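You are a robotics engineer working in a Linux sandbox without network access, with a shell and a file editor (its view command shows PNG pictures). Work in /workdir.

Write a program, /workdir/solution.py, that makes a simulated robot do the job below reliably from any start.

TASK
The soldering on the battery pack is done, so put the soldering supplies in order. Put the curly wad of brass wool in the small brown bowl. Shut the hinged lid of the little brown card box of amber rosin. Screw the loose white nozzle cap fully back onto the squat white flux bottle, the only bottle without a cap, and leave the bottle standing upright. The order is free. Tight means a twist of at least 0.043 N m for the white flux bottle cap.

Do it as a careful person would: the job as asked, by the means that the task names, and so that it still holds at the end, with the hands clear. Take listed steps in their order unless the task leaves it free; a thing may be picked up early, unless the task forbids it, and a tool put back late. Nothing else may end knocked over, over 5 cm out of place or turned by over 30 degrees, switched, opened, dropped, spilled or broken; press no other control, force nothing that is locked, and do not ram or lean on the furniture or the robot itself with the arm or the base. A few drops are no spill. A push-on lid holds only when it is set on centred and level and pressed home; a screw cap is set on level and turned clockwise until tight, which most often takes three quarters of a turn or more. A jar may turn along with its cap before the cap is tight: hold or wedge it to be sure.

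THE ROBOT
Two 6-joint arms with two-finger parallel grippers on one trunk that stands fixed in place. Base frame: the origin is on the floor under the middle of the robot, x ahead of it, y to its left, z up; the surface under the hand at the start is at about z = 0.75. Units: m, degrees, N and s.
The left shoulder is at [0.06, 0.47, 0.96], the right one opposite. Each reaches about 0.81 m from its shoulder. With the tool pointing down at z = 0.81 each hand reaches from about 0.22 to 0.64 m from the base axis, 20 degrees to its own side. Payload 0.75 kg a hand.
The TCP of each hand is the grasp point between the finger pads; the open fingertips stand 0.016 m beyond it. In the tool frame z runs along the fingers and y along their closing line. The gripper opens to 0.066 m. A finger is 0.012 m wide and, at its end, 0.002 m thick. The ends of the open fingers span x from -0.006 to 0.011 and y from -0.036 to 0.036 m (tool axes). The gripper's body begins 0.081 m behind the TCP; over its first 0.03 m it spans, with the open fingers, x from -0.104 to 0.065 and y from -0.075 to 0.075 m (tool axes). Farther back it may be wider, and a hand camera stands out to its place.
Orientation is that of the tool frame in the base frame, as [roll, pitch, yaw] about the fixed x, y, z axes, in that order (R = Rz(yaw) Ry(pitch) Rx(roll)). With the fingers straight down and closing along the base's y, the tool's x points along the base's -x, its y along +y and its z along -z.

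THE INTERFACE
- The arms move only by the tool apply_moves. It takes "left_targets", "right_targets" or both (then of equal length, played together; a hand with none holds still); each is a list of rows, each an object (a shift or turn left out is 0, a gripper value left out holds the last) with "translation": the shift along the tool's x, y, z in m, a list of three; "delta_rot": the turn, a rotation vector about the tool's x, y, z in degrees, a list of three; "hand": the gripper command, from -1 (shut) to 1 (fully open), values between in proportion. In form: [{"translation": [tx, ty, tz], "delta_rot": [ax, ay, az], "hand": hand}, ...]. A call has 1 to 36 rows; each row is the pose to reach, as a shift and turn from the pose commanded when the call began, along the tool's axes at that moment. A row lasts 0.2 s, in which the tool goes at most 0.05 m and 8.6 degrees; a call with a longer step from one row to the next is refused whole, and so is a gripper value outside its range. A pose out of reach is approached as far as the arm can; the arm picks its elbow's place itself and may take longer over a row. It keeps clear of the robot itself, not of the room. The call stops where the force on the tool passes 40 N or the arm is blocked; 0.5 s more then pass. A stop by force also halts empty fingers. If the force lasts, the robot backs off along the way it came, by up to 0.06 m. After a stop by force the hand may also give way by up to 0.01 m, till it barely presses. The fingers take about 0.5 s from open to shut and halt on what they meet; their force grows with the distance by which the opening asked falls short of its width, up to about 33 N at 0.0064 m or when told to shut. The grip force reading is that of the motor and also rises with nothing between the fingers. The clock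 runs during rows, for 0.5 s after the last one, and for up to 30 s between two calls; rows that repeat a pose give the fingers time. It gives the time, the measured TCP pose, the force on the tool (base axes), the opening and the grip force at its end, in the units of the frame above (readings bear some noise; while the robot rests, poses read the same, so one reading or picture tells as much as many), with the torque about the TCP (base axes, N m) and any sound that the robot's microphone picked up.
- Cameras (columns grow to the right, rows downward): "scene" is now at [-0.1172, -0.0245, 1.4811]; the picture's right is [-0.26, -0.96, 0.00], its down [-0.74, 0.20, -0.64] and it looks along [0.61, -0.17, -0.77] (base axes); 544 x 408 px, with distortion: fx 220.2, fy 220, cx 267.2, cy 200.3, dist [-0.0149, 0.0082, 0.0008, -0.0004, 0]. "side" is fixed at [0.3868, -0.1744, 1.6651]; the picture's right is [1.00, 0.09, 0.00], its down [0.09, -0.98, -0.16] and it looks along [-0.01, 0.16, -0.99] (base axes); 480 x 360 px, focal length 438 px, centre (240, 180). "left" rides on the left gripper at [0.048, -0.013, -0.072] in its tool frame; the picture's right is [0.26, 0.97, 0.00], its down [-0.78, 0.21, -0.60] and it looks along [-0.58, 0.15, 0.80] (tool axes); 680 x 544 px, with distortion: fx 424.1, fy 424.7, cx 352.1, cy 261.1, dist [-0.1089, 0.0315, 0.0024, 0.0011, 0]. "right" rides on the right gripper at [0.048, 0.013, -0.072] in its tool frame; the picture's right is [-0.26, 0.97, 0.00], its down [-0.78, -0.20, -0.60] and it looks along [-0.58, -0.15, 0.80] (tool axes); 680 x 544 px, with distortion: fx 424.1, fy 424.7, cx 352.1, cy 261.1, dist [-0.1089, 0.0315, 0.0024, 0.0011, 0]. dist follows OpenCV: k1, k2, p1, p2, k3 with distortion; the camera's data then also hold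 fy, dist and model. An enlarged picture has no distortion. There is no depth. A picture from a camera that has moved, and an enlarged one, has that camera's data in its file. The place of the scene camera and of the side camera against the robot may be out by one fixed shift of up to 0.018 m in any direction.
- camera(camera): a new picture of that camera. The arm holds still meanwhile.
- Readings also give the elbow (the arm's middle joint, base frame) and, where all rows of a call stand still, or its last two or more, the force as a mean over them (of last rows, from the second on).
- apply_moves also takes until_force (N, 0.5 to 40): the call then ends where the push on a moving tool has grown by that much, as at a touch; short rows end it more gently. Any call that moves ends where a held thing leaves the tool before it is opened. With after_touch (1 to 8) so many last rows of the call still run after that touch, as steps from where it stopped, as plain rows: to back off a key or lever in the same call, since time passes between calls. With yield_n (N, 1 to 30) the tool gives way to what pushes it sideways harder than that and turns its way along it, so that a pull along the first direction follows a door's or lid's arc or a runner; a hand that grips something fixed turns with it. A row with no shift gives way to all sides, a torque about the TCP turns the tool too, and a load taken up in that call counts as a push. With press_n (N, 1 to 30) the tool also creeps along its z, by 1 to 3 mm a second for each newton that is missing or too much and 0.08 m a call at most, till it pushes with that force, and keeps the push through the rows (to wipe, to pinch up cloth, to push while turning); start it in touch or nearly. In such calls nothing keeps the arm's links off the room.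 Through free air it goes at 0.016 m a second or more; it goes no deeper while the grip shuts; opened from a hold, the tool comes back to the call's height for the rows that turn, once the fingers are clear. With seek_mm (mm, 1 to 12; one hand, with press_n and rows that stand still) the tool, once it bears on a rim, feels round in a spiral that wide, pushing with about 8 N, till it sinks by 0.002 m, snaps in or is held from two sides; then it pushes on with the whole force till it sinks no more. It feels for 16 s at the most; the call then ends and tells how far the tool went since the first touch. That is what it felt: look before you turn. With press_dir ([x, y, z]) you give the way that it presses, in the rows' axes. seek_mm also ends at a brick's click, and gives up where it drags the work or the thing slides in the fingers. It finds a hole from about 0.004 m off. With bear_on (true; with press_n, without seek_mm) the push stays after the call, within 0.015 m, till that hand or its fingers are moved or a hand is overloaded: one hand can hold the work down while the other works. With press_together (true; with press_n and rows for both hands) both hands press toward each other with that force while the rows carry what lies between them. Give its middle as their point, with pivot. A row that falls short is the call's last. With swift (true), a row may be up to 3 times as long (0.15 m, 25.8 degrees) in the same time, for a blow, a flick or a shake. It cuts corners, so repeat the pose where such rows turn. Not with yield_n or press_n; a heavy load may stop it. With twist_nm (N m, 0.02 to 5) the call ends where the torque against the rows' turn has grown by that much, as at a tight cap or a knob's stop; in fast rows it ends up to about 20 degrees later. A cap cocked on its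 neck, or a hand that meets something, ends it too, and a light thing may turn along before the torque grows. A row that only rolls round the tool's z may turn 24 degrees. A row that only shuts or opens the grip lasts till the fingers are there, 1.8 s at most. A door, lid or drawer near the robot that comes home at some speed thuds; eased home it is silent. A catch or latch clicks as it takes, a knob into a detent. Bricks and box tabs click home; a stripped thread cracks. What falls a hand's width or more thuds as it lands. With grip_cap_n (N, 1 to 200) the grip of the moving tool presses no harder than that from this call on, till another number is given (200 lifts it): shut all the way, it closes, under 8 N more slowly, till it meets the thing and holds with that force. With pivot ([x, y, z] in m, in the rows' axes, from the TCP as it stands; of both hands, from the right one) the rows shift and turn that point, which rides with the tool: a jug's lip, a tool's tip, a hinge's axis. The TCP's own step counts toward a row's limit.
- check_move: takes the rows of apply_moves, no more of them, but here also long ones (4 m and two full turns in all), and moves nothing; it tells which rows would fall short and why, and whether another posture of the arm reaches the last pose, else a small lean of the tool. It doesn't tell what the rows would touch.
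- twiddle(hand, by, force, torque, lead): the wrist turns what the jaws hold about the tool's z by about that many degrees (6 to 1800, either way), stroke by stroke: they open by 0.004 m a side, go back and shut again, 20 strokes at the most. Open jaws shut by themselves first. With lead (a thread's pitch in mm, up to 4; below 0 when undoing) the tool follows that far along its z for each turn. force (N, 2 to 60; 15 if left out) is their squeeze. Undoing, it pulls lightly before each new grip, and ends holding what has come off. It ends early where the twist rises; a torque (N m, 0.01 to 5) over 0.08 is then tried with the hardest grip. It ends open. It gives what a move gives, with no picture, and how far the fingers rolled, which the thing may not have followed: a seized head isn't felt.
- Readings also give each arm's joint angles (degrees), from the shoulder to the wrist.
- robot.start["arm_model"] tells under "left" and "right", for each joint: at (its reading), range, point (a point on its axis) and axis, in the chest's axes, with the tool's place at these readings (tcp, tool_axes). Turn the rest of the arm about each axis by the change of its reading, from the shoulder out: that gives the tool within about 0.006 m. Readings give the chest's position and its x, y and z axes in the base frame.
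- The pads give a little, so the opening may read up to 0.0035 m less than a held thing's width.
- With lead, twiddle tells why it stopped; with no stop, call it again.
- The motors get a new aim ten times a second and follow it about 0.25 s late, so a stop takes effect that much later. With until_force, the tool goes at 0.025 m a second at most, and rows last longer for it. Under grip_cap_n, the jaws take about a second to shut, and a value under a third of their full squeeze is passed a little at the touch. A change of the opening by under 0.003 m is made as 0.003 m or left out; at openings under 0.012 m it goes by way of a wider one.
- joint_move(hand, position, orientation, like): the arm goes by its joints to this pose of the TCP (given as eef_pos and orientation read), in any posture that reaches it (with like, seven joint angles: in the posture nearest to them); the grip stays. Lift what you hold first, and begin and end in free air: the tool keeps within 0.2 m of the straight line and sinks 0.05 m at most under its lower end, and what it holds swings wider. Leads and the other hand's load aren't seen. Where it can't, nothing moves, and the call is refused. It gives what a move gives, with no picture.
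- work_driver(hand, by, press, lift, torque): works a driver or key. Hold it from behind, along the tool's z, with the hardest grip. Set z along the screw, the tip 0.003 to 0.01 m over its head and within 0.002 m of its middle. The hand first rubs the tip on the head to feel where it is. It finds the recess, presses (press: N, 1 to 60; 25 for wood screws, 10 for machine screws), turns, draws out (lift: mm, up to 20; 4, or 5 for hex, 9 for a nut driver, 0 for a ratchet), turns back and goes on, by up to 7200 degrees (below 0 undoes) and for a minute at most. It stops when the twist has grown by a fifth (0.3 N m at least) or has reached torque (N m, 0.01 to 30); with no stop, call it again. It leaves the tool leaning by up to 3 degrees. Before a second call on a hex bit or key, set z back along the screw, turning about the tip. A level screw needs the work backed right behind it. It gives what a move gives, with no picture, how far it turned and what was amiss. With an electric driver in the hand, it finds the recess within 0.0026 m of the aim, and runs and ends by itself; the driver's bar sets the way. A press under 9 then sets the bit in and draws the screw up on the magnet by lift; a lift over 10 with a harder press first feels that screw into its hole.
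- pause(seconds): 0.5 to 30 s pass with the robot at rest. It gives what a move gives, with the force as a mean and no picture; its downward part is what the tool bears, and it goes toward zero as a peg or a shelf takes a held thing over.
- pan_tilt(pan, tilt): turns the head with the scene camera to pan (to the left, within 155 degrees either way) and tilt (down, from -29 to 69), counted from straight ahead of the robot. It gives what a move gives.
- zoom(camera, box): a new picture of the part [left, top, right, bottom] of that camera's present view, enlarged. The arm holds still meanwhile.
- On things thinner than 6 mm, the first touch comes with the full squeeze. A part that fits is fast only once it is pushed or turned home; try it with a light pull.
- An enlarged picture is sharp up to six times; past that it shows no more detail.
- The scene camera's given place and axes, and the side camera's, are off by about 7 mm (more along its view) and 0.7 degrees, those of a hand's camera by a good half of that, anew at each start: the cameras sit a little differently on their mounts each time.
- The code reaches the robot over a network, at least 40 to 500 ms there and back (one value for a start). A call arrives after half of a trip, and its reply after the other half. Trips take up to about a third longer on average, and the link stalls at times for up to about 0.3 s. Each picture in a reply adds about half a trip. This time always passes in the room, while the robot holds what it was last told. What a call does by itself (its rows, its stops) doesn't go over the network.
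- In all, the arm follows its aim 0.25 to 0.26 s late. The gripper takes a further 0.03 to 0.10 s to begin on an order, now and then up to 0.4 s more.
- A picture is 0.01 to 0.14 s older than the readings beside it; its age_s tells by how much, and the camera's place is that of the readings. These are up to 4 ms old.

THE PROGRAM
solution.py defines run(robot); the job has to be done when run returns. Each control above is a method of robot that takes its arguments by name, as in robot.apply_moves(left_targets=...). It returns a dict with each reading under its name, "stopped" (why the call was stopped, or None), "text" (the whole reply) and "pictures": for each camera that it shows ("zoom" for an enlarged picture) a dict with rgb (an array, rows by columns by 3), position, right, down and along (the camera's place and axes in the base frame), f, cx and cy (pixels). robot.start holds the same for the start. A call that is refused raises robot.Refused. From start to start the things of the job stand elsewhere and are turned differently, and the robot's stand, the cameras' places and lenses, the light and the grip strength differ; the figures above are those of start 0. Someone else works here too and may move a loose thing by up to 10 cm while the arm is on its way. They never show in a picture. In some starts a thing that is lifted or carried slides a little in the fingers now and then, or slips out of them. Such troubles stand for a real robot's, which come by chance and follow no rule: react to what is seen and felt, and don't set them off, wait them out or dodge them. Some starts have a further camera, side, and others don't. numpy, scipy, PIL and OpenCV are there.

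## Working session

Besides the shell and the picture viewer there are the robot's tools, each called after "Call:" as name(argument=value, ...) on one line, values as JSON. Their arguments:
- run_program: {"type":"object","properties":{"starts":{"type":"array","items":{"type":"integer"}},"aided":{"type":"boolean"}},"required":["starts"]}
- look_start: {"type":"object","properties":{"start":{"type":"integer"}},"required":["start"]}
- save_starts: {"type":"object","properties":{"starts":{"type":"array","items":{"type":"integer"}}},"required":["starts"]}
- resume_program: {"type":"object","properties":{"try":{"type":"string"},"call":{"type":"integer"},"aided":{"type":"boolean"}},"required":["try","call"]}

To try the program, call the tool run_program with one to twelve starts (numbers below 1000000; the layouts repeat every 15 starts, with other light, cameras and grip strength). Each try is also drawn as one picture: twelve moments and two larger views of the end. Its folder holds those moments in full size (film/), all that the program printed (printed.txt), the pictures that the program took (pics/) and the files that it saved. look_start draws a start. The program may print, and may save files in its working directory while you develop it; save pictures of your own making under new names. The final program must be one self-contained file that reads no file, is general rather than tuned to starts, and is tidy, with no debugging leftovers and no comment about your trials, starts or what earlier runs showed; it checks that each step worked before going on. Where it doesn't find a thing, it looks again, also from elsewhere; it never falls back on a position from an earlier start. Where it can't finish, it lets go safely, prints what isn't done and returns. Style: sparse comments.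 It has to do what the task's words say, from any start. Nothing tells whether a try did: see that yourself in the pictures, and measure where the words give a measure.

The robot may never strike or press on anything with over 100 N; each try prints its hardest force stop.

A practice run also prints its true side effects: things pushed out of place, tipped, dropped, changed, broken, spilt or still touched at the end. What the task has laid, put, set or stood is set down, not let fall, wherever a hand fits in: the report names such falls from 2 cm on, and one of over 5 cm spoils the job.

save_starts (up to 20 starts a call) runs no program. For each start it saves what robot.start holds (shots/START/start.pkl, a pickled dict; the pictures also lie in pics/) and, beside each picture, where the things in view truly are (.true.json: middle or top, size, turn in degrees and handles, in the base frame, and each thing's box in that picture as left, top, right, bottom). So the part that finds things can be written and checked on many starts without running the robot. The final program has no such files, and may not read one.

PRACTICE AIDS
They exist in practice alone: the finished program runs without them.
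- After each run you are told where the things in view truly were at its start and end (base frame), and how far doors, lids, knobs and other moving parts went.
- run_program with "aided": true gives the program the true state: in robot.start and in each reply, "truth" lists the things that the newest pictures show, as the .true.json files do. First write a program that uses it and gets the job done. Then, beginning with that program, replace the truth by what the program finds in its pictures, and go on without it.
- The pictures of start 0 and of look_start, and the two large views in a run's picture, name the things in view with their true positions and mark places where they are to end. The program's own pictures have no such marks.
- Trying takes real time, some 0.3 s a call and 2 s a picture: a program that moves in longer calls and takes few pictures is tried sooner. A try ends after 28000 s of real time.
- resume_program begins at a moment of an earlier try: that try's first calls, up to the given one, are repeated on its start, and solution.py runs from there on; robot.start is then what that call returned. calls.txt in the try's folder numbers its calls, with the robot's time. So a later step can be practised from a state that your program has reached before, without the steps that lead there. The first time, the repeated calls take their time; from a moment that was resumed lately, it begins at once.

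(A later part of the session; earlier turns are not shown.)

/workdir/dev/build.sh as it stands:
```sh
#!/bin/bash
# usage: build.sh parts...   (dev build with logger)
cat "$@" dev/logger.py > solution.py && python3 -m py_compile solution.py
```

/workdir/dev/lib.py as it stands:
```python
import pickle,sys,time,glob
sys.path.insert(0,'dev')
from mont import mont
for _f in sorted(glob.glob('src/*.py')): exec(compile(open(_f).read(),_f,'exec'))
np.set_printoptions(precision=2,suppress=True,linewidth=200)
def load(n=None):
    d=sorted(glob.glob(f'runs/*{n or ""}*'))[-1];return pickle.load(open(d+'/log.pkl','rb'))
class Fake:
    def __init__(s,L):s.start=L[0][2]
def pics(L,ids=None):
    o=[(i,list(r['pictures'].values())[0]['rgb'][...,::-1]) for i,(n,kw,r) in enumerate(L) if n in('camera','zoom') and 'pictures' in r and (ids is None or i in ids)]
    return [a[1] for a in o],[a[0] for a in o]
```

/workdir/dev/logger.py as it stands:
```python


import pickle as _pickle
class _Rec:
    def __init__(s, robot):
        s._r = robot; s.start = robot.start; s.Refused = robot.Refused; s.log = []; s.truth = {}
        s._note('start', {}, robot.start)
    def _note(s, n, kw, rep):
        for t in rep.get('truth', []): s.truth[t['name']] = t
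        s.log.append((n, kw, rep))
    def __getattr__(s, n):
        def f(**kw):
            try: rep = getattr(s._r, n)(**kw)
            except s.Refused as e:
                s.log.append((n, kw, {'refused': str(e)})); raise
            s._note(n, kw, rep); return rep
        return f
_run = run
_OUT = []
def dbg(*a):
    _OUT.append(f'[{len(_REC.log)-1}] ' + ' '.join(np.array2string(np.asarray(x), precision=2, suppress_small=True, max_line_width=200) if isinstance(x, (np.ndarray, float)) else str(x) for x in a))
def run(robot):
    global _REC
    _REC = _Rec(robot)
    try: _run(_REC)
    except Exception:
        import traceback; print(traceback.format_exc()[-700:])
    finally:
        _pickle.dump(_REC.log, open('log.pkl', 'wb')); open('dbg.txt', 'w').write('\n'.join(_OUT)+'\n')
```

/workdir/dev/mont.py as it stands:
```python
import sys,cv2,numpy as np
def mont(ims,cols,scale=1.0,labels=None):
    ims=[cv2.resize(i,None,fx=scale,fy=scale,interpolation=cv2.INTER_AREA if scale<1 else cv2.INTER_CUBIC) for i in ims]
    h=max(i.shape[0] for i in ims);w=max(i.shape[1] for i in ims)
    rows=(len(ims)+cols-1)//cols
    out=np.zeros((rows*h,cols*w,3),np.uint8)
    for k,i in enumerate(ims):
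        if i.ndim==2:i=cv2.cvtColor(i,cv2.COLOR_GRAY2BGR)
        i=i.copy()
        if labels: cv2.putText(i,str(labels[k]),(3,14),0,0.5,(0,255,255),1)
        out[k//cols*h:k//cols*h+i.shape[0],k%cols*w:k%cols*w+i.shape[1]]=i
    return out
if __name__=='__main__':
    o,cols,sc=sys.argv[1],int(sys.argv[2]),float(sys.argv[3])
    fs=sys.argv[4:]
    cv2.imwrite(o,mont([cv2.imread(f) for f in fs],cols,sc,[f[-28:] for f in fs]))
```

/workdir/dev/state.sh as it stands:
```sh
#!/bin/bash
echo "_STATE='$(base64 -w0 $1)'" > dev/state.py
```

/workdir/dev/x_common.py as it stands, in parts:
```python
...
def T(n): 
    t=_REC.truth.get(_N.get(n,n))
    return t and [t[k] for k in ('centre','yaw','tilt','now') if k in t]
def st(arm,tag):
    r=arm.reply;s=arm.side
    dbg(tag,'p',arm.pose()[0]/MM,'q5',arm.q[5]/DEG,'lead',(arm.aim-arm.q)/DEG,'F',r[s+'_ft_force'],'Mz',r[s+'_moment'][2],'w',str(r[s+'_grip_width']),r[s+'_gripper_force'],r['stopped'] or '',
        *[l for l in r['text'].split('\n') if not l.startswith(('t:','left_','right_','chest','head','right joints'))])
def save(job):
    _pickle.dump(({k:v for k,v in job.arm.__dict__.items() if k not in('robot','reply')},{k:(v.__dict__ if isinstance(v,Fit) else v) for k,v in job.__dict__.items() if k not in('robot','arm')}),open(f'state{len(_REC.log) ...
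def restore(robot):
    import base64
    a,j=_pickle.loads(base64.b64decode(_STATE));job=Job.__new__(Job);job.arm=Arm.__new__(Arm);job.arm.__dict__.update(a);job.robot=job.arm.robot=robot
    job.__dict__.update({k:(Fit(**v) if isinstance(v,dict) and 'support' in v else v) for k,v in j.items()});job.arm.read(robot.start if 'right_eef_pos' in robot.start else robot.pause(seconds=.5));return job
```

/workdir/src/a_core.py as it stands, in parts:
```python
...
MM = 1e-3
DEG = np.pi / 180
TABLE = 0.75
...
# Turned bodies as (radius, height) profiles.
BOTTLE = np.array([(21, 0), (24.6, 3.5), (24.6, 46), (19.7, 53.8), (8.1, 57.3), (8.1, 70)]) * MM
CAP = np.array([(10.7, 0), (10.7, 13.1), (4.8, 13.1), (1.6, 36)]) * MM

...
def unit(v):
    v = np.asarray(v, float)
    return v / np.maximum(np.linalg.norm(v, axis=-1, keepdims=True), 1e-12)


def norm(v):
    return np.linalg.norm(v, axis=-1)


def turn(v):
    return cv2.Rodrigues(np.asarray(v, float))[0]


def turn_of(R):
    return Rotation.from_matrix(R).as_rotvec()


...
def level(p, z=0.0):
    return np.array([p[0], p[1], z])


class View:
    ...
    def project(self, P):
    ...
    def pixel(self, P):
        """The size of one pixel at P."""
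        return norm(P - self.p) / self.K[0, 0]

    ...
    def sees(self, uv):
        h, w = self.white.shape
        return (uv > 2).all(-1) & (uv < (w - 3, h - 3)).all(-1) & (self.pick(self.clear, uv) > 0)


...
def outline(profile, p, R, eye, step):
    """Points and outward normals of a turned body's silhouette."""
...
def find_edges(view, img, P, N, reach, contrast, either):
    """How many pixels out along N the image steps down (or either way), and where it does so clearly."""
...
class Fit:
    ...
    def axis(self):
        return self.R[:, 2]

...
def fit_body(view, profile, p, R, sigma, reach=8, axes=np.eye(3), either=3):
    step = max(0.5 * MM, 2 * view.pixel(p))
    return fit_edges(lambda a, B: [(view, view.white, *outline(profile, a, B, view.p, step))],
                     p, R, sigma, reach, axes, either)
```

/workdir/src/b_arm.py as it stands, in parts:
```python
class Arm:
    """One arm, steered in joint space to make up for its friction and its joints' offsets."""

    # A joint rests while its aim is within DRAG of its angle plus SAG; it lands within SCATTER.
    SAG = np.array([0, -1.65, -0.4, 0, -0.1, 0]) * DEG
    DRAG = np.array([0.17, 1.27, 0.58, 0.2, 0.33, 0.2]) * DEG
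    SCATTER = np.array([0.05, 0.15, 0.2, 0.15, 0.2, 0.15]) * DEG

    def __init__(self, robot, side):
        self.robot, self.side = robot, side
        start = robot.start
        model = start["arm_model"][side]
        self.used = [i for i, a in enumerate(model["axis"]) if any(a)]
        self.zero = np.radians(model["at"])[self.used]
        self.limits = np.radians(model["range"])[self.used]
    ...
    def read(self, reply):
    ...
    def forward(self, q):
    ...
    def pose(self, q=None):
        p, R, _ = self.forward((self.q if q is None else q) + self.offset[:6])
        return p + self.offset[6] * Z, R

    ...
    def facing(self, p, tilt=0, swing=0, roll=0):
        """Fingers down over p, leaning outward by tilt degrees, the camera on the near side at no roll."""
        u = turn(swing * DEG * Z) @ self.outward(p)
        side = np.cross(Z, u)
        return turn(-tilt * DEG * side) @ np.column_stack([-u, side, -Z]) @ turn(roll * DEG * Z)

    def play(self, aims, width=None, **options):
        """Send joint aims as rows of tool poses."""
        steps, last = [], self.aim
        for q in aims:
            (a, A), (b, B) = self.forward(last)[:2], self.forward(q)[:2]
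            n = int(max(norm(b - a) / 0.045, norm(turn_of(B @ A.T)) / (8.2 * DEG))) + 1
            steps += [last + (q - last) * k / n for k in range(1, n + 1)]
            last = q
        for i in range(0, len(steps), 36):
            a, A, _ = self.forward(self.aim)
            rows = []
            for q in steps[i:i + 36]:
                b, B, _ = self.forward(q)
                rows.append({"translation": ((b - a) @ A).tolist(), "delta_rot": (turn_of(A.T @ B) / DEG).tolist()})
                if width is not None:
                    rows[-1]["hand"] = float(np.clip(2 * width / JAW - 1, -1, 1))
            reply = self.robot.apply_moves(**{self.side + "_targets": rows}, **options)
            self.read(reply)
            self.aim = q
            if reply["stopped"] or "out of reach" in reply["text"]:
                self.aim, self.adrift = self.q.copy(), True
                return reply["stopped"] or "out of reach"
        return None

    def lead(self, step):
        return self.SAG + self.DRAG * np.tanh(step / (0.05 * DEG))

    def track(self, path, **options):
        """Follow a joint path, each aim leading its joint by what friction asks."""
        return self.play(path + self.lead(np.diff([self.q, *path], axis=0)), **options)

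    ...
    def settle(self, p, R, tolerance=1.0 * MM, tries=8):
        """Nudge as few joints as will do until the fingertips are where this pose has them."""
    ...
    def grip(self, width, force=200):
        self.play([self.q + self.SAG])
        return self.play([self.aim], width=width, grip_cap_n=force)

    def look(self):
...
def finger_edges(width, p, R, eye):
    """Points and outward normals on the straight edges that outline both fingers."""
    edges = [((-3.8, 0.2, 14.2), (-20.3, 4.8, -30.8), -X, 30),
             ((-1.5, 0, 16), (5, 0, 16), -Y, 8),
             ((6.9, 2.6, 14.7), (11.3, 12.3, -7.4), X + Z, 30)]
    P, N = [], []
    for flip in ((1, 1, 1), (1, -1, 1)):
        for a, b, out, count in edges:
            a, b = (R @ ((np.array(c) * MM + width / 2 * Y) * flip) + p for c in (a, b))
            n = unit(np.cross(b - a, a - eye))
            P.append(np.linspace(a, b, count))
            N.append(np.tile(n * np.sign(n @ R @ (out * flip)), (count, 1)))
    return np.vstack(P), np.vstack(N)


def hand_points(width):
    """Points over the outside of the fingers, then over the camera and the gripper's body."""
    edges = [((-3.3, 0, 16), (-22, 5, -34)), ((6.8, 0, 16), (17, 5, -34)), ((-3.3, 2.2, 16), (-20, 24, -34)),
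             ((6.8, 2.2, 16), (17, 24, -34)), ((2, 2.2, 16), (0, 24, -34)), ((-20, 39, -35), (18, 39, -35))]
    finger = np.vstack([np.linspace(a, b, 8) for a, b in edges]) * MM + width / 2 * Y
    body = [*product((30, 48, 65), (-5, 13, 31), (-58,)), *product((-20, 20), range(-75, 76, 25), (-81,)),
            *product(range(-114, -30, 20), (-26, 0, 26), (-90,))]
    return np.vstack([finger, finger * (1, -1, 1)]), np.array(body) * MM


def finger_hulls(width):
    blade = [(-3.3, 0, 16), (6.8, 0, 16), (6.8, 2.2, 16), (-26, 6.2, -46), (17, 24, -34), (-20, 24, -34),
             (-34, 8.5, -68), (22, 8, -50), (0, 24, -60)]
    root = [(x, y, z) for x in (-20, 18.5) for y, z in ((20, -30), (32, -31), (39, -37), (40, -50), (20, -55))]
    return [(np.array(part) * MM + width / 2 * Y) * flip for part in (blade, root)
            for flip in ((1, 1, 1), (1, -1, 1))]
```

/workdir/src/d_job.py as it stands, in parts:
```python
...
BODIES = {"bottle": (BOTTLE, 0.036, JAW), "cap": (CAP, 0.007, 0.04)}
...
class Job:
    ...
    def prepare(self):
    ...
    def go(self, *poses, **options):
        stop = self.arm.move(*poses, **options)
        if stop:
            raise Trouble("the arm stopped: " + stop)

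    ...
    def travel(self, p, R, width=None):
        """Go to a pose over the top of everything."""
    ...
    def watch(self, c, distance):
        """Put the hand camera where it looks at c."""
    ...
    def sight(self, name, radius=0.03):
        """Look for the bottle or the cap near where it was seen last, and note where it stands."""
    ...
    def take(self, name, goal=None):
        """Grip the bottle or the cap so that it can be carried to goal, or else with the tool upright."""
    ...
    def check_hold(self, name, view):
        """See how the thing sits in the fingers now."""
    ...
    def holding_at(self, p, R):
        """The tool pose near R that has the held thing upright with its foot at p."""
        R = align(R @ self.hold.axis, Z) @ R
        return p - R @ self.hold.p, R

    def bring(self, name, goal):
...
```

```bash
cd /workdir; cat runs/011_start1/dbg.txt; python3 - <<'E'
exec(open('dev/lib.py').read())
L=load('011_start1')
for i in range(20,24):print(i,L[i][0],L[i][2].get('t'),L[i][2].get('right_grip_width'),L[i][2].get('right_gripper_force'),L[i][2].get('right_eef_pos'),[l for l in L[i][2]['text'].split('\n') if not l.startswith(('t:','left_','right_','chest','head','right joints'))],[(t['centre'],t['tilt']) for t in L[i][2].get('truth',[]) if t['name']=='white flux bottle'])
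L=load('011_start0');print([t for t in L[-1][2]['truth'] if 'flux' in t['name'] or 'rosin' in t['name'] or 'bowl' in t['name']])
E
cat > dev/ba1.py <<'E'
exec(open('dev/lib.py').read())
from scipy.optimize import least_squares
runs=['011_start0','011_start3'];data=[]
for r in runs:
    L=load(r);a,j=pickle.load(open(glob.glob(f'runs/{r}/state*.pkl')[0],'rb'))
    arm=Arm.__new__(Arm);arm.__dict__.update(a);obs=[]
    print(r,'off',arm.offset/DEG)
    for n,i,t in j['V']:
        arm.read(L[i-1][2])
        class Rb:
            def camera(s,camera):return L[i][2]
        arm.robot=Rb();v=arm.look();prof=BODIES[n][0]
        f=fit_body(v,prof,j['at'][n],np.eye(3),[.02,.02,.02,.1,.1,.01],14);f=fit_body(v,prof,f.p,f.R,[.02,.02,.02,.1,.1,.01],4)
        P,N=outline(prof,f.p,f.R,v.p,3*v.pixel(f.p));o,ok=find_edges(v,v.white,P,N,3,15,False);uv=v.project(P);nn=unit(v.project(P+1e-4*N)-uv)
        ok&=v.sees(uv)
        print(n,int(arm.q[5]/DEG),(f.p-level(t[0],TABLE))/MM,f.axis[:2]/DEG,round(f.score,2),round(o[ok].std(),2))
        obs.append((n,arm.q.copy(),v,(uv+nn*o[:,None])[ok],nn[ok],(P[ok]-f.p)@f.R,t))
    data.append((arm,j,obs))
def dims(x):
    B=BOTTLE.copy();C=CAP.copy()
    B[0,0]+=x[0];B[1,0]+=x[1];B[2,0]+=x[2];B[2,1]+=x[3];B[3,0]+=x[4];B[4:,0]+=x[5];B[5,1]+=x[6]
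    C[:2,0]+=x[7];C[1:3,1]+=x[8];C[2,0]+=x[9];C[3,0]+=x[10];C[3,1]+=x[11]
    return {'bottle':B,'cap':C}
def res(x):
    D=dims(x[:12]*MM);out=[x[:12]/1.0,x[12:13]/.3]
    for k,(arm,j,obs) in enumerate(data):
        y=x[13+17*k:30+17*k];out.append(y/np.r_[[3]*3,[1]*3,.01,1,1,1,1,.01,3,[10]*4])
        for n,q,v,uv,nn,Pl,t in obs:
            p,R,_=arm.forward(q+arm.offset[:6]+y[6:12]*DEG);p=p+(arm.offset[6]+y[12]*MM)*Z
            dR=turn(y[3:6]*DEG);v.p=p+R@(dR@arm.mount[0]+y[:3]*MM);v.R=R@dR@arm.mount[1]
            c=j['at'][n]+np.r_[y[13:15] if n=='cap' else y[15:17],0]*MM
            prof=BODIES[n][0];d=D[n]-prof;rz=np.c_[norm(Pl[:,:2]),Pl[:,2]]
            s=np.linspace(0,len(prof)-1,40*(len(prof)-1)+1);ip=lambda A:np.c_[np.interp(s,range(len(prof)),A[:,0]),np.interp(s,range(len(prof)),A[:,1])]
            dd=ip(d)[norm(rz[:,None]-ip(prof)).argmin(1)]
            P=c+Pl+np.c_[unit(Pl[:,:2])*dd[:,:1],dd[:,1]]
            out.append((((v.project(P)-uv)*nn).sum(1)+x[12])/2)
    return np.concatenate(out)
s=least_squares(res,np.zeros(13+17*len(data)),loss='soft_l1',diff_step=None,max_nfev=12);x=s.x
print(2*s.fun.std(),'bias',x[12]);D=dims(x[:12]*MM);print(D['bottle'].T/MM,D['cap'].T/MM)
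for k in range(len(data)):print(x[13+17*k:30+17*k])
E
python3 dev/ba1.py
```

```text
[8] best 0.1 [40.43 31.77 71.22 -0.5  67.06  2.56]
[11] sight bottle [558.5 -45.  751.1] [ 3.5 -2.   1.1] 1. 1. [[0.555, -0.043, 0.785], 172.0, 0]
[12] sight cap [ 546.24 -115.3   750.13] [-12.26 -70.3    0.13] 1. 1. [[0.54, -0.115, 0.768], -90.0, 0]
[12] best 0.69 [43.16 47.74 59.9  -5.91 48.41 -0.95]
[15] sight bottle [563.45 -46.02 750.27] [ 4.95 -1.02  0.27] 0.98 1. [[0.555, -0.043, 0.785], 172.0, 0]
[17] sight bottle [564.03 -45.06 750.12] [0.58 0.95 0.12] 0.98 1. [[0.555, -0.043, 0.785], 172.0, 0]
[17] arrive [-1.79 -1.98  2.43]
[18] settled [1.08 0.3  1.35]
[19] sight bottle [564.46 -44.88 750.06] [0.43 0.18 0.06] 0.97 1. [[0.555, -0.043, 0.785], 172.0, 0]
20 apply_moves 26.5 0.066 0.1 [0.5517, -0.0374, 0.7983] [] [([0.555, -0.043, 0.785], 0)]
21 apply_moves 28.6 0.0473 11.8 [0.5516, -0.0373, 0.7978] [] [([0.556, -0.043, 0.785], 0)]
22 apply_moves 30.8 0.0481 0.1 [0.5509, -0.0387, 0.8462] [] [([0.55, -0.042, 0.794], 3)]
23 apply_moves 31.9 0.0218 0.0 [0.5513, -0.0387, 0.8534] ['stopped in row 1 (right hand): the held thing left the tool; the commanded pose is now the measured one'] [([0.554, -0.045, 0.785], 0)]
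[{'name': 'brown scrap bowl', 'centre': [0.516, -0.245, 0.764], 'size': [0.09, 0.09, 0.027], 'yaw': -114.0, 'tilt': 0, 'foot_top_z': [0.75, 0.777]}, {'name': 'rosin box lid', 'centre': [0.469, 0.07, 0.779], 'handles': [[0.473, 0.07, 0.79]], 'moves': 'turns', 'axis': [0.0, 1.0, 0.0], 'pivot': [0.464, 0.07, 0.764], 'now': 110.0, 'shut_open': [0.0, 140.0]}, {'name': 'white flux bottle', 'centre': [0.424, -0.105, 0.785], 'size': [0.049, 0.048, 0.07], 'yaw': 141.0, 'tilt': 0, 'foot_top_z': [0.75, 0.82]}, {'name': 'white flux bottle cap', 'centre': [0.5, -0.175, 0.768], 'size': [0.021, 0.021, 0.036], 'yaw': -79.0, 'tilt': 0, 'foot_top_z': [0.75, 0.786]}, {'name': 'rosin box', 'centre': [0.45, 0.07, 0.757], 'size': [0.047, 0.027, 0.015], 'yaw': -90.0, 'tilt': 0, 'foot_top_z': [0.75, 0.764]}]
011_start0 off [ 0.22  0.19 -0.03 -0.37  0.58  0.32  0.09]
cap -90 [-3.52  0.91 -0.45] [-0.24  0.15] 0.99 0.33
cap -30 [-1.37  1.05  0.11] [0.07 0.28] 0.96 0.31
cap 89 [-1.64 -2.6  -0.12] [ 0.21 -0.27] 1.0 0.31
cap 149 [-3.82 -2.64 -0.16] [ 0.12 -0.37] 0.98 0.54
bottle -150 [-4.8  -0.67  0.48] [0.58 0.08] 1.0 0.22
bottle -90 [-4.05  0.85  0.45] [ 0.38 -0.45] 1.0 0.2
bottle -30 [-2.61  1.02 -0.08] [0.03 0.15] 0.99 0.18
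bottle 29 [-1.55 -0.15  0.4 ] [-0.33  0.29] 1.0 0.18
bottle 89 [-1.92 -1.75  0.38] [-0.02  0.72] 0.99 0.25
bottle 149 [-3.63 -1.79  0.08] [0.28 0.02] 0.94 0.33
bottle -150 [-4.41 -0.14  1.03] [ 0.73 -0.04] 1.0 0.17
bottle -90 [-3.94  1.27  1.23] [ 0.47 -0.54] 1.0 0.14
bottle -30 [-2.34  1.22 -0.02] [0.07 0.17] 1.0 0.1
bottle 29 [-1.59  0.04  0.74] [-0.46  0.28] 1.0 0.15
bottle 89 [-2.07 -1.37  0.86] [-0.08  0.74] 1.0 0.18
bottle 149 [-3.41 -1.34 -0.02] [0.32 0.09] 1.0 0.26
011_start3 off [ 0.79  0.23 -0.25 -1.86  0.95 -1.25 -0.  ]
cap -148 [-6.07  1.15 -0.27] [-0.05 -0.23] 0.97 0.29
cap -88 [-5.33  3.04 -0.49] [-0.06  0.03] 0.96 0.39
cap -28 [-2.77  3.17 -0.83] [0.15 0.14] 0.97 0.34
cap 31 [-1.74  1.25 -0.55] [ 0.39 -0.05] 0.93 0.31
cap 91 [-2.96 -0.63 -0.56] [ 0.29 -0.22] 0.95 0.32
cap 151 [-5.02 -0.52 -0.6 ] [ 0.07 -0.51] 0.95 0.63
bottle -148 [-4.98  0.85  1.44] [ 0.69 -0.15] 0.99 0.23
bottle -88 [-4.33  2.48  1.1 ] [ 0.18 -0.38] 1.0 0.19
bottle -28 [-3.01  2.94  0.88] [-0.08 -0.26] 1.0 0.18
bottle 31 [-1.66  1.35  1.25] [-0.56  0.26] 1.0 0.21
bottle 91 [-2.43 -0.03  1.17] [0.08 0.46] 1.0 0.24
bottle 151 [-4.12 -0.2   1.23] [0.49 0.28] 1.0 0.23
bottle -148 [-5.02  1.07  1.67] [ 0.72 -0.22] 1.0 0.17
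bottle -88 [-4.43  2.57  1.11] [ 0.21 -0.41] 1.0 0.16
bottle -28 [-2.53  2.7   0.92] [-0.21 -0.22] 1.0 0.13
bottle 31 [-1.55  1.05  1.59] [-0.63  0.24] 1.0 0.15
bottle 91 [-2.38 -0.17  1.21] [0.07 0.43] 1.0 0.17
bottle 151 [-4.36 -0.41  1.43] [0.42 0.23] 1.0 0.19
0.451645709332055 bias 0.1545393569280736
[[21.   24.59 24.7  19.4   8.1   8.1 ]
 [ 0.    3.5  45.43 53.8  57.3  70.  ]] [[10.58 10.58  4.79  1.51]
 [ 0.   12.78 12.78 35.78]]
[ 1.8   0.09  0.78 -0.06 -0.14  0.21 -0.    0.28 -0.8  -0.15  0.59  0.   -0.89  1.48 -1.59  0.56  0.52]
[ 1.41 -0.2   0.2  -0.28  0.17 -0.03 -0.    0.16 -0.21  0.03 -0.01 -0.   -0.33 -1.71 -0.34 -0.09  0.78]
```

```bash
cd /workdir; python3 - <<'E'
s=open('/workdir/src/a_core.py').read()
s=s.replace("(24.6, 46), (19.7, 53.8)","(24.7, 45.4), (19.4, 53.8)").replace("[(10.7, 0), (10.7, 13.1), (4.8, 13.1), (1.6, 36)]","[(10.62, 0), (10.62, 12.8), (4.8, 12.8), (1.55, 35.8)]")
open('/workdir/src/a_core.py','w').write(s)
s=open('/workdir/src/b_arm.py').read()
s=s.replace("((-3.8, 0.2, 14.2), (-20.3, 4.8, -30.8)","((-2.2, 0.2, 14.2), (-18.7, 4.8, -30.8)").replace("((-1.5, 0, 16), (5, 0, 16)","((0.1, 0, 16), (6.6, 0, 16)").replace("((6.9, 2.6, 14.7), (11.3, 12.3, -7.4)","((8.5, 2.6, 14.7), (12.9, 12.3, -7.4)")
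s=s.replace('''[(-3.3, 0, 16), (6.8, 0, 16), (6.8, 2.2, 16), (-26, 6.2, -46), (17, 24, -34), (-20, 24, -34),
             (-34, 8.5, -68), (22, 8, -50), (0, 24, -60)]''','''[(-1.7, 0, 16), (8.4, 0, 16), (8.4, 2.2, 16), (-24.4, 6.2, -46), (18.6, 24, -34), (-18.4, 24, -34),
             (-32.4, 8.5, -68), (23.6, 8, -50), (1.6, 24, -60)]''').replace("for x in (-20, 18.5)","for x in (-18.4, 20.1)")
s=s.replace('''[((-3.3, 0, 16), (-22, 5, -34)), ((6.8, 0, 16), (17, 5, -34)), ((-3.3, 2.2, 16), (-20, 24, -34)),
             ((6.8, 2.2, 16), (17, 24, -34)), ((2, 2.2, 16), (0, 24, -34)), ((-20, 39, -35), (18, 39, -35))]''','''[((-2, 0, 16), (-20, 5, -34)), ((8, 0, 16), (19, 5, -34)), ((-2, 2.2, 16), (-18, 24, -34)),
             ((8, 2.2, 16), (19, 24, -34)), ((3, 2.2, 16), (0, 24, -34)), ((-18, 39, -35), (20, 39, -35))]''')
open('/workdir/src/b_arm.py','w').write(s)
E
sed -i 's/    arm=Arm.__new__(Arm);arm.__dict__.update(a);obs=\[\]/&;arm.mount=(arm.mount[0]+1.6*MM*X,arm.mount[1])/' dev/ba1.py; python3 dev/ba1.py | awk 'NR%2==0||NR>36'
cat > dev/e5.py <<'E'
def run(robot):
    job=Job(robot);arm=job.arm;job.prepare()
    for n in('bottle','wool','bowl'):job.at[n]=level(T(n)[0],TABLE)
    job.at['box']=level(T('lid')[0],TABLE)-.015*X
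    job.watch(job.at['bottle']-.04*Y,.28);job.sight('bottle',.1);job.at['cap']=job.at['bottle'];job.sight('cap',.16)
    job.bring('bottle',np.array([.42,-.105,.75]))
    job.bring('cap',np.array([.49,-.17,.75]))
    save(job);job.take("cap");arm.grip(0);st(arm,'hard');a,A=arm.pose()
    job.go((a+.02*Z,A),step=.008);job.check_hold('cap',arm.look())
    b=job.at["bottle"];save(job)
    R=arm.facing(b,roll=-160);job.travel(*job.holding_at(b+.085*Z,R));job.sight('bottle');dbg(T('cap'));st(arm,'over')
    save(job)
    b=job.at['bottle'];p,R=job.holding_at(b+.072*Z,R)
    job.go((p+.001*Z,R),step=.003);dbg('arrive',(arm.pose()[0]-p)/MM)
    dbg(arm.settle(p,R,.6*MM)/MM,(arm.pose()[0]-p)/MM);save(job)
    for k in range(3):
        job.go((p-(k+1)*.004*Z,R),step=.002);dbg('err',(arm.pose()[0]-p)/MM,T('cap'),T('bottle'));st(arm,'press');save(job)
    arm.look()
E
dev/build.sh src/*.py dev/x_common.py dev/e5.py
```

```text
cap -90 [-2.48 -0.92  0.69] [-0.13 -0.22] 0.98 0.36
cap 89 [-2.67 -0.73  1.04] [0.11 0.12] 1.0 0.27
bottle -150 [-3.18 -0.26  0.64] [0.15 0.1 ] 1.0 0.21
bottle -30 [-3.05 -0.59  0.09] [0.25 0.5 ] 1.0 0.17
bottle 89 [-3.09 -0.57  0.54] [0.16 0.38] 0.99 0.26
bottle -150 [-2.84  0.28  1.  ] [ 0.37 -0.02] 1.0 0.16
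bottle -30 [-2.77 -0.36 -0.03] [0.25 0.46] 1.0 0.11
bottle 89 [-3.22 -0.22  0.85] [0.07 0.46] 1.0 0.19
011_start3 off [ 0.79  0.23 -0.25 -1.86  0.95 -1.25 -0.  ]
cap -88 [-4.27  1.2   0.72] [ 0.05 -0.31] 0.98 0.4
cap 31 [-3.84  1.28  0.65] [0.06 0.04] 0.97 0.27
cap 151 [-3.93  1.32  0.6 ] [ 0.31 -0.26] 0.95 0.64
bottle -88 [-3.16  1.3   1.25] [-0.01 -0.03] 1.0 0.19
bottle 31 [-3.26  0.92  1.39] [-0.19  0.25] 1.0 0.21
bottle 151 [-3.68  1.4   1.38] [ 0.28 -0.06] 1.0 0.24
bottle -88 [-3.27  1.42  1.09] [ 0.06 -0.12] 1.0 0.16
bottle 31 [-3.12  0.62  1.55] [-0.3   0.23] 1.0 0.14
bottle 151 [-3.94  1.16  1.41] [ 0.24 -0.05] 1.0 0.2
0.43557612199973283 bias 0.03496972218738494
[[21.   24.7  24.8  19.48  8.1   8.1 ]
 [ 0.    3.5  45.39 53.8  57.3  70.  ]] [[10.65 10.65  4.85  1.53]
 [ 0.   12.77 12.77 35.85]]
[ 0.37  0.14  1.03 -0.05 -0.17  0.4  -0.    0.27 -0.97 -0.14  0.69  0.   -1.32  2.07 -1.18  1.03  1.02]
[ 0.04 -0.13  0.06 -0.25  0.1  -0.03  0.    0.03 -0.01  0.03 -0.06 -0.   -0.37 -2.22 -0.65 -0.58  0.33]
```

Call:
run_program(starts=[0], aided=true)

```text
start 0: the program ran to its end; ended at 85 s after 72 calls; force stops 0; side effects: flux bottle/cap is still touched; picture: runs/012_start0/film.png
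truly, at the start (base frame, m): brass wool wad middle [0.479, -0.039, 0.758], turned 97.0 degrees; brown scrap bowl middle [0.516, -0.245, 0.764], turned -114.0 degrees; rosin box lid middle [0.469, 0.07, 0.779], turned to 110.0 degrees (shut 0.0, open 140.0); white flux bottle middle [0.567, -0.031, 0.785], turned 132.0 degrees; red balance wire middle [0.281, 0.131, 0.798]; white balance wire middle [0.272, 0.115, 0.797]; yellow balance wire middle [0.278, 0.14, 0.795]; red power lead middle [0.225, 0.112, 0.79]; bare battery pack middle [0.297, 0.124, 0.773], turned -106.0 degrees; work lamp head middle [0.512, 0.243, 0.919], turned to -0.0 degrees (shut -35.0, open 35.0); grey power lead middle [0.359, 0.191, 0.779]; iron switch middle [0.304, -0.115, 0.773], turned to -12.0 degrees (shut -12.0, open 12.0); solder wire middle [0.413, 0.192, 0.78]; combination pliers middle [0.352, -0.251, 0.758], turned -90.0 degrees; soldering iron middle [0.328, -0.067, 0.76], turned -118.0 degrees; pliers handle middle [0.324, -0.273, 0.758], turned to 0.0 degrees (shut 0.0, open 32.0)
truly, at the end (base frame, m): brass wool wad middle [0.479, -0.039, 0.758], turned 97.0 degrees; brown scrap bowl middle [0.516, -0.245, 0.764], turned -114.0 degrees; rosin box lid middle [0.469, 0.07, 0.779], turned to 110.0 degrees (shut 0.0, open 140.0); white flux bottle middle [0.424, -0.1, 0.785], turned 145.0 degrees; white flux bottle cap middle [0.425, -0.1, 0.831], turned -1.0 degrees; soldering iron middle [0.328, -0.067, 0.76], turned -118.0 degrees; iron switch middle [0.304, -0.115, 0.773], turned to -12.0 degrees (shut -12.0, open 12.0); combination pliers middle [0.352, -0.251, 0.758], turned -90.0 degrees; rosin box middle [0.45, 0.07, 0.757], turned -90.0 degrees; pliers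 handle middle [0.324, -0.273, 0.758], turned to 0.0 degrees (shut 0.0, open 32.0); plywood slat middle [0.559, 0.094, 0.752], turned -90.0 degrees; red test probe middle [0.564, 0.093, 0.759], turned -94.0 degrees; bare battery pack middle [0.297, 0.124, 0.773], turned -106.0 degrees; white balance wire middle [0.272, 0.115, 0.797]; red balance wire middle [0.281, 0.131, 0.798]; yellow balance wire middle [0.278, 0.14, 0.795]
truly, parts that move: rosin box lid turns from 0 (shut) to 140 (open) degrees: 110 at the start, 110 to 110 on the way, 110 at the end; work lamp head turns from -35 (shut) to 35 (open) degrees: -0 at the start, -0 to -0 on the way, -0 at the end; iron switch turns from -12 (shut) to 12 (open) degrees: -12 at the start, -12 to -12 on the way, -12 at the end; pliers handle turns from 0 (shut) to 32 (open) degrees: 0 at the start, 0 to 0 on the way, 0 at the end; tweezers leg turns from 0 (shut) to 5 (open) degrees: -0 at the start, -0 to -0 on the way, -0 at the end; glue gun trigger turns from 0 (shut) to 20 (open) degrees: -0 at the start, -0 to -0 on the way, -0 at the end
```

```bash
cd /workdir; tail -n +29 $(ls -d runs/*|tail -1)/dbg.txt
```

```text
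[56] settled [ 0.3  -0.45  1.02]
[57] sight cap [ 492.72 -169.24  749.94] [ 0.07  0.02 -0.06] 0.92 1. [[0.496, -0.167, 0.768], -82.0, 0]
[61] hard p [ 494.47 -169.24  772.28] q5 -90.78 lead [-0.01 -1.63 -0.38  0.23 -0.14 -0.02] F [-1.7, -2.1, 0.3] Mz 0.01 w 0.02 31.7 
[63] hold [-0.91  0.09 21.54] [  0.3   -0.55 -57.29] 0.89 [[0.5, -0.165, 0.792], -82.0, 1]
[63] saved
[66] sight bottle [ 422.15 -103.14  749.97] [-0.43  1.81 -0.03] 0.85 0.88 [[0.424, -0.102, 0.785], 145.0, 0]
[66] [[0.426, -0.104, 0.851], -2.0, 1]
[66] over p [ 425.03 -104.61  856.77] q5 -160.95 lead [ 0.16 -0.55 -0.25 -0.05 -0.71 -0.  ] F [-12.0, -12.6, 0.2] Mz 0.02 w 0.0198 31.8 
[66] saved
[67] arrive [0.36 0.36 1.52]
[68] 0.33 [ 0.05 -0.15 -0.67]
[68] saved
[69] err [-0.08  0.53 -4.28] [[0.424, -0.101, 0.833], -1.0, 1] [[0.424, -0.102, 0.785], 145.0, 0]
[69] press p [ 422.84 -102.37  839.26] q5 -160.85 lead [-0.04 -0.44 -0.34 -0.02 -0.38  0.11] F [-10.0, -10.6, 3.5] Mz 0.07 w 0.0198 31.3 
[69] saved
[70] err [ 0.41  0.84 -6.4 ] [[0.424, -0.101, 0.831], -1.0, 1] [[0.424, -0.101, 0.785], 145.0, 0]
[70] press p [ 423.33 -102.07  837.15] q5 -160.86 lead [ 0.07 -0.13  0.01 -0.37 -0.09  0.14] F [7.0, 8.3, 9.5] Mz -0.03 w 0.0198 31.4 
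[70] saved
[71] err [ 0.9   1.35 -6.4 ] [[0.425, -0.1, 0.831], -1.0, 1] [[0.424, -0.1, 0.785], 145.0, 1]
[71] press p [ 423.82 -101.56  837.14] q5 -160.8 lead [ 0.03  0.21 -0.22 -0.26 -0.39  0.06] F [-2.6, -1.0, 10.8] Mz -0.01 w 0.0198 31.8 
[71] saved
```

```bash
cd /workdir; dev/state.sh runs/012_start0/state70.pkl; cat > dev/e7.py <<'E'
def ss(arm):
    r=arm.reply
    dbg(int(arm.q[5]/DEG),arm.pose()[0]/MM,'ld',(arm.aim-arm.q)[[1,5]]/DEG,'Fz',r['right_ft_force'][2],'Mz',r['right_moment'][2],T('cap'),T('bottle'),*[l for l in r['text'].split('\n') if not l.startswith(('t:','left_','right_','chest','head','right joints'))])
def run(robot):
    job=restore(robot);arm=job.arm
    for s in range(2):
        q0=arm.q.copy()
        for k in range(10):
            q=arm.q+arm.SAG;q[1]=arm.q[1]+.3*DEG;q[0]=q0[0]
            a=q.copy();a[5]=q0[5]+(k*32+4)*DEG;b=q.copy();b[5]=q0[5]+(k+1)*32*DEG
            arm.play([a,b]);ss(arm)
        arm.look()
        if s==0:
            arm.grip(.034);ss(arm);q=arm.q+arm.SAG;q[5]=-160*DEG;arm.play([q]);ss(arm);arm.look();arm.grip(0);ss(arm)
E
dev/build.sh src/*.py dev/x_common.py dev/state.py dev/e7.py
```

```text
(no output)
```

Call:
resume_program(try="012_start0", call=70, aided=true)

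```text
start 0: the program ran to its end; ended at 102 s after 14 calls; force stops 0; side effects: none; picture: runs/013_start0/film.png
truly, at the start (base frame, m): brass wool wad middle [0.479, -0.039, 0.758], turned 97.0 degrees; brown scrap bowl middle [0.516, -0.245, 0.764], turned -114.0 degrees; rosin box lid middle [0.469, 0.07, 0.779], turned to 110.0 degrees (shut 0.0, open 140.0); white flux bottle middle [0.567, -0.031, 0.785], turned 132.0 degrees; red balance wire middle [0.281, 0.131, 0.798]; white balance wire middle [0.272, 0.115, 0.797]; yellow balance wire middle [0.278, 0.14, 0.795]; red power lead middle [0.225, 0.112, 0.79]; bare battery pack middle [0.297, 0.124, 0.773], turned -106.0 degrees; work lamp head middle [0.512, 0.243, 0.919], turned to -0.0 degrees (shut -35.0, open 35.0); grey power lead middle [0.359, 0.191, 0.779]; iron switch middle [0.304, -0.115, 0.773], turned to -12.0 degrees (shut -12.0, open 12.0); solder wire middle [0.413, 0.192, 0.78]; combination pliers middle [0.352, -0.251, 0.758], turned -90.0 degrees; soldering iron middle [0.328, -0.067, 0.76], turned -118.0 degrees; pliers handle middle [0.324, -0.273, 0.758], turned to 0.0 degrees (shut 0.0, open 32.0)
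truly, at the end (base frame, m): brass wool wad middle [0.479, -0.039, 0.758], turned 97.0 degrees; brown scrap bowl middle [0.516, -0.245, 0.764], turned -114.0 degrees; rosin box lid middle [0.469, 0.07, 0.779], turned to 110.0 degrees (shut 0.0, open 140.0); white flux bottle middle [0.432, -0.094, 0.785], turned 123.0 degrees; white flux bottle cap middle [0.432, -0.094, 0.828], turned 39.0 degrees; soldering iron middle [0.328, -0.067, 0.76], turned -118.0 degrees; iron switch middle [0.304, -0.115, 0.773], turned to -12.0 degrees (shut -12.0, open 12.0); rosin box middle [0.45, 0.07, 0.757], turned -90.0 degrees; combination pliers middle [0.352, -0.251, 0.758], turned -90.0 degrees; pliers handle middle [0.324, -0.273, 0.758], turned to 0.0 degrees (shut 0.0, open 32.0); plywood slat middle [0.559, 0.094, 0.752], turned -90.0 degrees; red test probe middle [0.564, 0.093, 0.759], turned -94.0 degrees; bare battery pack middle [0.297, 0.124, 0.773], turned -106.0 degrees; white balance wire middle [0.272, 0.115, 0.797]; red balance wire middle [0.281, 0.131, 0.798]; glue gun trigger middle [0.694, -0.038, 0.763], turned to -0.0 degrees (shut 0.0, open 20.0)
truly, parts that move: rosin box lid turns from 0 (shut) to 140 (open) degrees: 110 at the start, 110 to 110 on the way, 110 at the end; work lamp head turns from -35 (shut) to 35 (open) degrees: -0 at the start, -0 to -0 on the way, -0 at the end; iron switch turns from -12 (shut) to 12 (open) degrees: -12 at the start, -12 to -12 on the way, -12 at the end; pliers handle turns from 0 (shut) to 32 (open) degrees: 0 at the start, 0 to 0 on the way, 0 at the end; tweezers leg turns from 0 (shut) to 5 (open) degrees: -0 at the start, -0 to -0 on the way, -0 at the end; glue gun trigger turns from 0 (shut) to 20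 (open) degrees: -0 at the start, -0 to -0 on the way, -0 at the end
e "solution.py", line 713, in run
    arm.grip(.034);ss(arm);q=arm.q+arm.SAG;q[5]=-160*DEG;arm.play([q]);ss(arm);arm.look();arm.grip(0);ss(arm)
                                                         ~~~~~~~~^^^^^
  File "solution.py", line 316, in play
    reply = self.robot.apply_moves(**{self.side + "_targets": rows}, **options)
  File "solution.py", line 726, in f
    try: rep = getattr(s._r, n)(**kw)
               ~~~~~~~~~~~~~~~~^^^^^^
           ~~~~~~~~~~~~^^
Refused: row 1 steps farther than a row can; nothing moved
```

```bash
cd /workdir; cat $(ls -d runs/*|tail -1)/dbg.txt
```

```text
[1] -128 [ 424.33 -101.37  836.74] ld [0.06 0.08] Fz 8.3 Mz -0.02 [[0.425, -0.1, 0.831], -33.0, 1] [[0.425, -0.099, 0.785], 141.0, 0]
[2] -96 [ 424.63 -101.37  836.35] ld [0.18 0.13] Fz 5.8 Mz -0.03 [[0.426, -0.099, 0.831], -65.0, 0] [[0.426, -0.099, 0.785], 140.0, 0]
[3] -65 [ 425.42 -100.56  835.94] ld [0.13 0.56] Fz 8. Mz -0.01 [[0.427, -0.098, 0.83], -97.0, 0] [[0.427, -0.098, 0.785], 136.0, 0]
[4] -33 [ 425.72 -100.17  835.63] ld [0.18 0.24] Fz 7.8 Mz -0.03 [[0.428, -0.097, 0.83], -129.0, 1] [[0.428, -0.097, 0.785], 135.0, 0]
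[5] -1 [426.81 -99.47 835.43] ld [0.01 0.3 ] Fz 10.7 Mz 0.06 [[0.429, -0.097, 0.83], -161.0, 1] [[0.429, -0.097, 0.785], 133.0, 1]
[6] 30 [427.9  -98.37 835.31] ld [0.09 0.31] Fz 9.5 Mz 0.06 [[0.431, -0.097, 0.83], 167.0, 2] [[0.43, -0.096, 0.785], 129.0, 1]
[7] 62 [428.5  -97.57 835.21] ld [0.06 0.65] Fz 6.9 Mz 0.1 [[0.431, -0.097, 0.829], 135.0, 2] [[0.431, -0.095, 0.785], 126.0, 1]
[8] 94 [429.1  -96.67 834.59] ld [0.1  0.36] Fz 6.1 Mz -0.01 [[0.431, -0.096, 0.829], 103.0, 1] [[0.432, -0.095, 0.785], 123.0, 1]
[9] 126 [428.99 -95.67 834.08] ld [0.2  0.39] Fz 6.7 Mz -0.02 [[0.431, -0.095, 0.828], 71.0, 1] [[0.432, -0.095, 0.785], 123.0, 1]
[10] 158 [430.58 -95.18 833.67] ld [-0.09  0.59] Fz 5.8 Mz 0.01 [[0.432, -0.095, 0.828], 39.0, 0] [[0.432, -0.095, 0.785], 123.0, 0]
[13] 158 [431.19 -94.16 834.66] ld [-1.52 -0.2 ] Fz 0.9 Mz 0.02 [[0.432, -0.094, 0.828], 39.0, 0] [[0.432, -0.094, 0.785], 123.0, 0]
```

```bash
cd /workdir; python3 - <<'E'
s=open('/workdir/src/b_arm.py').read()
s=s.replace("n = int(max(norm(b - a) / 0.045, norm(turn_of(B @ A.T)) / (8.2 * DEG))) + 1","n = int(max(norm(b - a) / 0.04, max(norm(turn_of(B @ A.T)), *abs(q - last)) / (8 * DEG))) + 1")
s=s.replace("range(0, len(steps), 36)","range(0, len(steps), 21)").replace("steps[i:i + 36]","steps[i:i + 21]")
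s=s.replace('''    SCATTER =''','''    STIFFNESS = np.array([40, 178, 170, 50, 25, 10])
    SCATTER =''')
s=s.replace('''    def track(self''','''    def bearing(self, force):
        """The leads with which the tool presses down with that force."""
        return self.lead(np.eye(6)[1]) - self.forward(self.q)[2][2] * force / self.STIFFNESS

    def track(self''')
open('/workdir/src/b_arm.py','w').write(s)
E
cat >> dev/x_common.py <<'E'
def ss(arm):
    r=arm.reply
    dbg(int(arm.q[5]/DEG),arm.pose()[0]/MM,'ld',(arm.aim-arm.q)[[1,2,5]]/DEG,'Fz',r['right_ft_force'][2],'Mz',r['right_moment'][2],T('cap'),T('bottle'),*[l for l in r['text'].split('\n') if not l.startswith(('t:','left_','right_','chest','head','right joints'))])
E
cat > dev/e7.py <<'E'
def run(robot):
    job=restore(robot);arm=job.arm
    for s,F in enumerate((8,14,28)):
        q0=arm.q.copy()
        st_=(80,32,64)[s]
        for k in range(320//st_):
            q=q0+arm.bearing(F);q[5]=q0[5]+(k+1)*st_*DEG
            if k==0:arm.play(np.linspace(arm.aim,q0+arm.bearing(F),4)[1:])
            arm.play([q]);ss(arm)
        arm.look()
        arm.grip(.034);ss(arm);q=arm.q+arm.SAG;q[5]=-160*DEG;arm.play([q]);ss(arm);arm.look()
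        if s<2:arm.grip(0);ss(arm)
E
dev/build.sh src/*.py dev/x_common.py dev/state.py dev/e7.py
```

```text
(no output)
```

Call:
resume_program(try="012_start0", call=70, aided=true)

```text
start 0: the program ran to its end; ended at 163 s after 44 calls; force stops 0; side effects: none; picture: runs/014_start0/film.png
truly, at the start (base frame, m): brass wool wad middle [0.479, -0.039, 0.758], turned 97.0 degrees; brown scrap bowl middle [0.516, -0.245, 0.764], turned -114.0 degrees; rosin box lid middle [0.469, 0.07, 0.779], turned to 110.0 degrees (shut 0.0, open 140.0); white flux bottle middle [0.567, -0.031, 0.785], turned 132.0 degrees; red balance wire middle [0.281, 0.131, 0.798]; white balance wire middle [0.272, 0.115, 0.797]; yellow balance wire middle [0.278, 0.14, 0.795]; red power lead middle [0.225, 0.112, 0.79]; bare battery pack middle [0.297, 0.124, 0.773], turned -106.0 degrees; work lamp head middle [0.512, 0.243, 0.919], turned to -0.0 degrees (shut -35.0, open 35.0); grey power lead middle [0.359, 0.191, 0.779]; iron switch middle [0.304, -0.115, 0.773], turned to -12.0 degrees (shut -12.0, open 12.0); solder wire middle [0.413, 0.192, 0.78]; combination pliers middle [0.352, -0.251, 0.758], turned -90.0 degrees; soldering iron middle [0.328, -0.067, 0.76], turned -118.0 degrees; pliers handle middle [0.324, -0.273, 0.758], turned to 0.0 degrees (shut 0.0, open 32.0)
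truly, at the end (base frame, m): brass wool wad middle [0.479, -0.039, 0.758], turned 97.0 degrees; brown scrap bowl middle [0.516, -0.245, 0.764], turned -114.0 degrees; rosin box lid middle [0.469, 0.07, 0.779], turned to 110.0 degrees (shut 0.0, open 140.0); white flux bottle middle [0.362, -0.089, 0.785], turned 54.0 degrees; white flux bottle cap middle [0.362, -0.089, 0.827], turned -92.0 degrees; soldering iron middle [0.328, -0.067, 0.76], turned -118.0 degrees; iron switch middle [0.304, -0.115, 0.773], turned to -12.0 degrees (shut -12.0, open 12.0); combination pliers middle [0.352, -0.251, 0.758], turned -90.0 degrees; pliers handle middle [0.324, -0.273, 0.758], turned to 0.0 degrees (shut 0.0, open 32.0); rosin box middle [0.45, 0.07, 0.757], turned -90.0 degrees; plywood slat middle [0.559, 0.094, 0.752], turned -90.0 degrees; iron cord middle [0.331, -0.344, 0.683]; red test probe middle [0.564, 0.093, 0.759], turned -94.0 degrees; bare battery pack middle [0.297, 0.124, 0.773], turned -106.0 degrees; white balance wire middle [0.272, 0.115, 0.797]; red balance wire middle [0.281, 0.131, 0.798]
truly, parts that move: rosin box lid turns from 0 (shut) to 140 (open) degrees: 110 at the start, 110 to 110 on the way, 110 at the end; work lamp head turns from -35 (shut) to 35 (open) degrees: -0 at the start, -0 to -0 on the way, -0 at the end; iron switch turns from -12 (shut) to 12 (open) degrees: -12 at the start, -12 to -12 on the way, -12 at the end; pliers handle turns from 0 (shut) to 32 (open) degrees: 0 at the start, 0 to 0 on the way, 0 at the end; glue gun trigger turns from 0 (shut) to 20 (open) degrees: -0 at the start, -0 to -0 on the way, -0 at the end
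```

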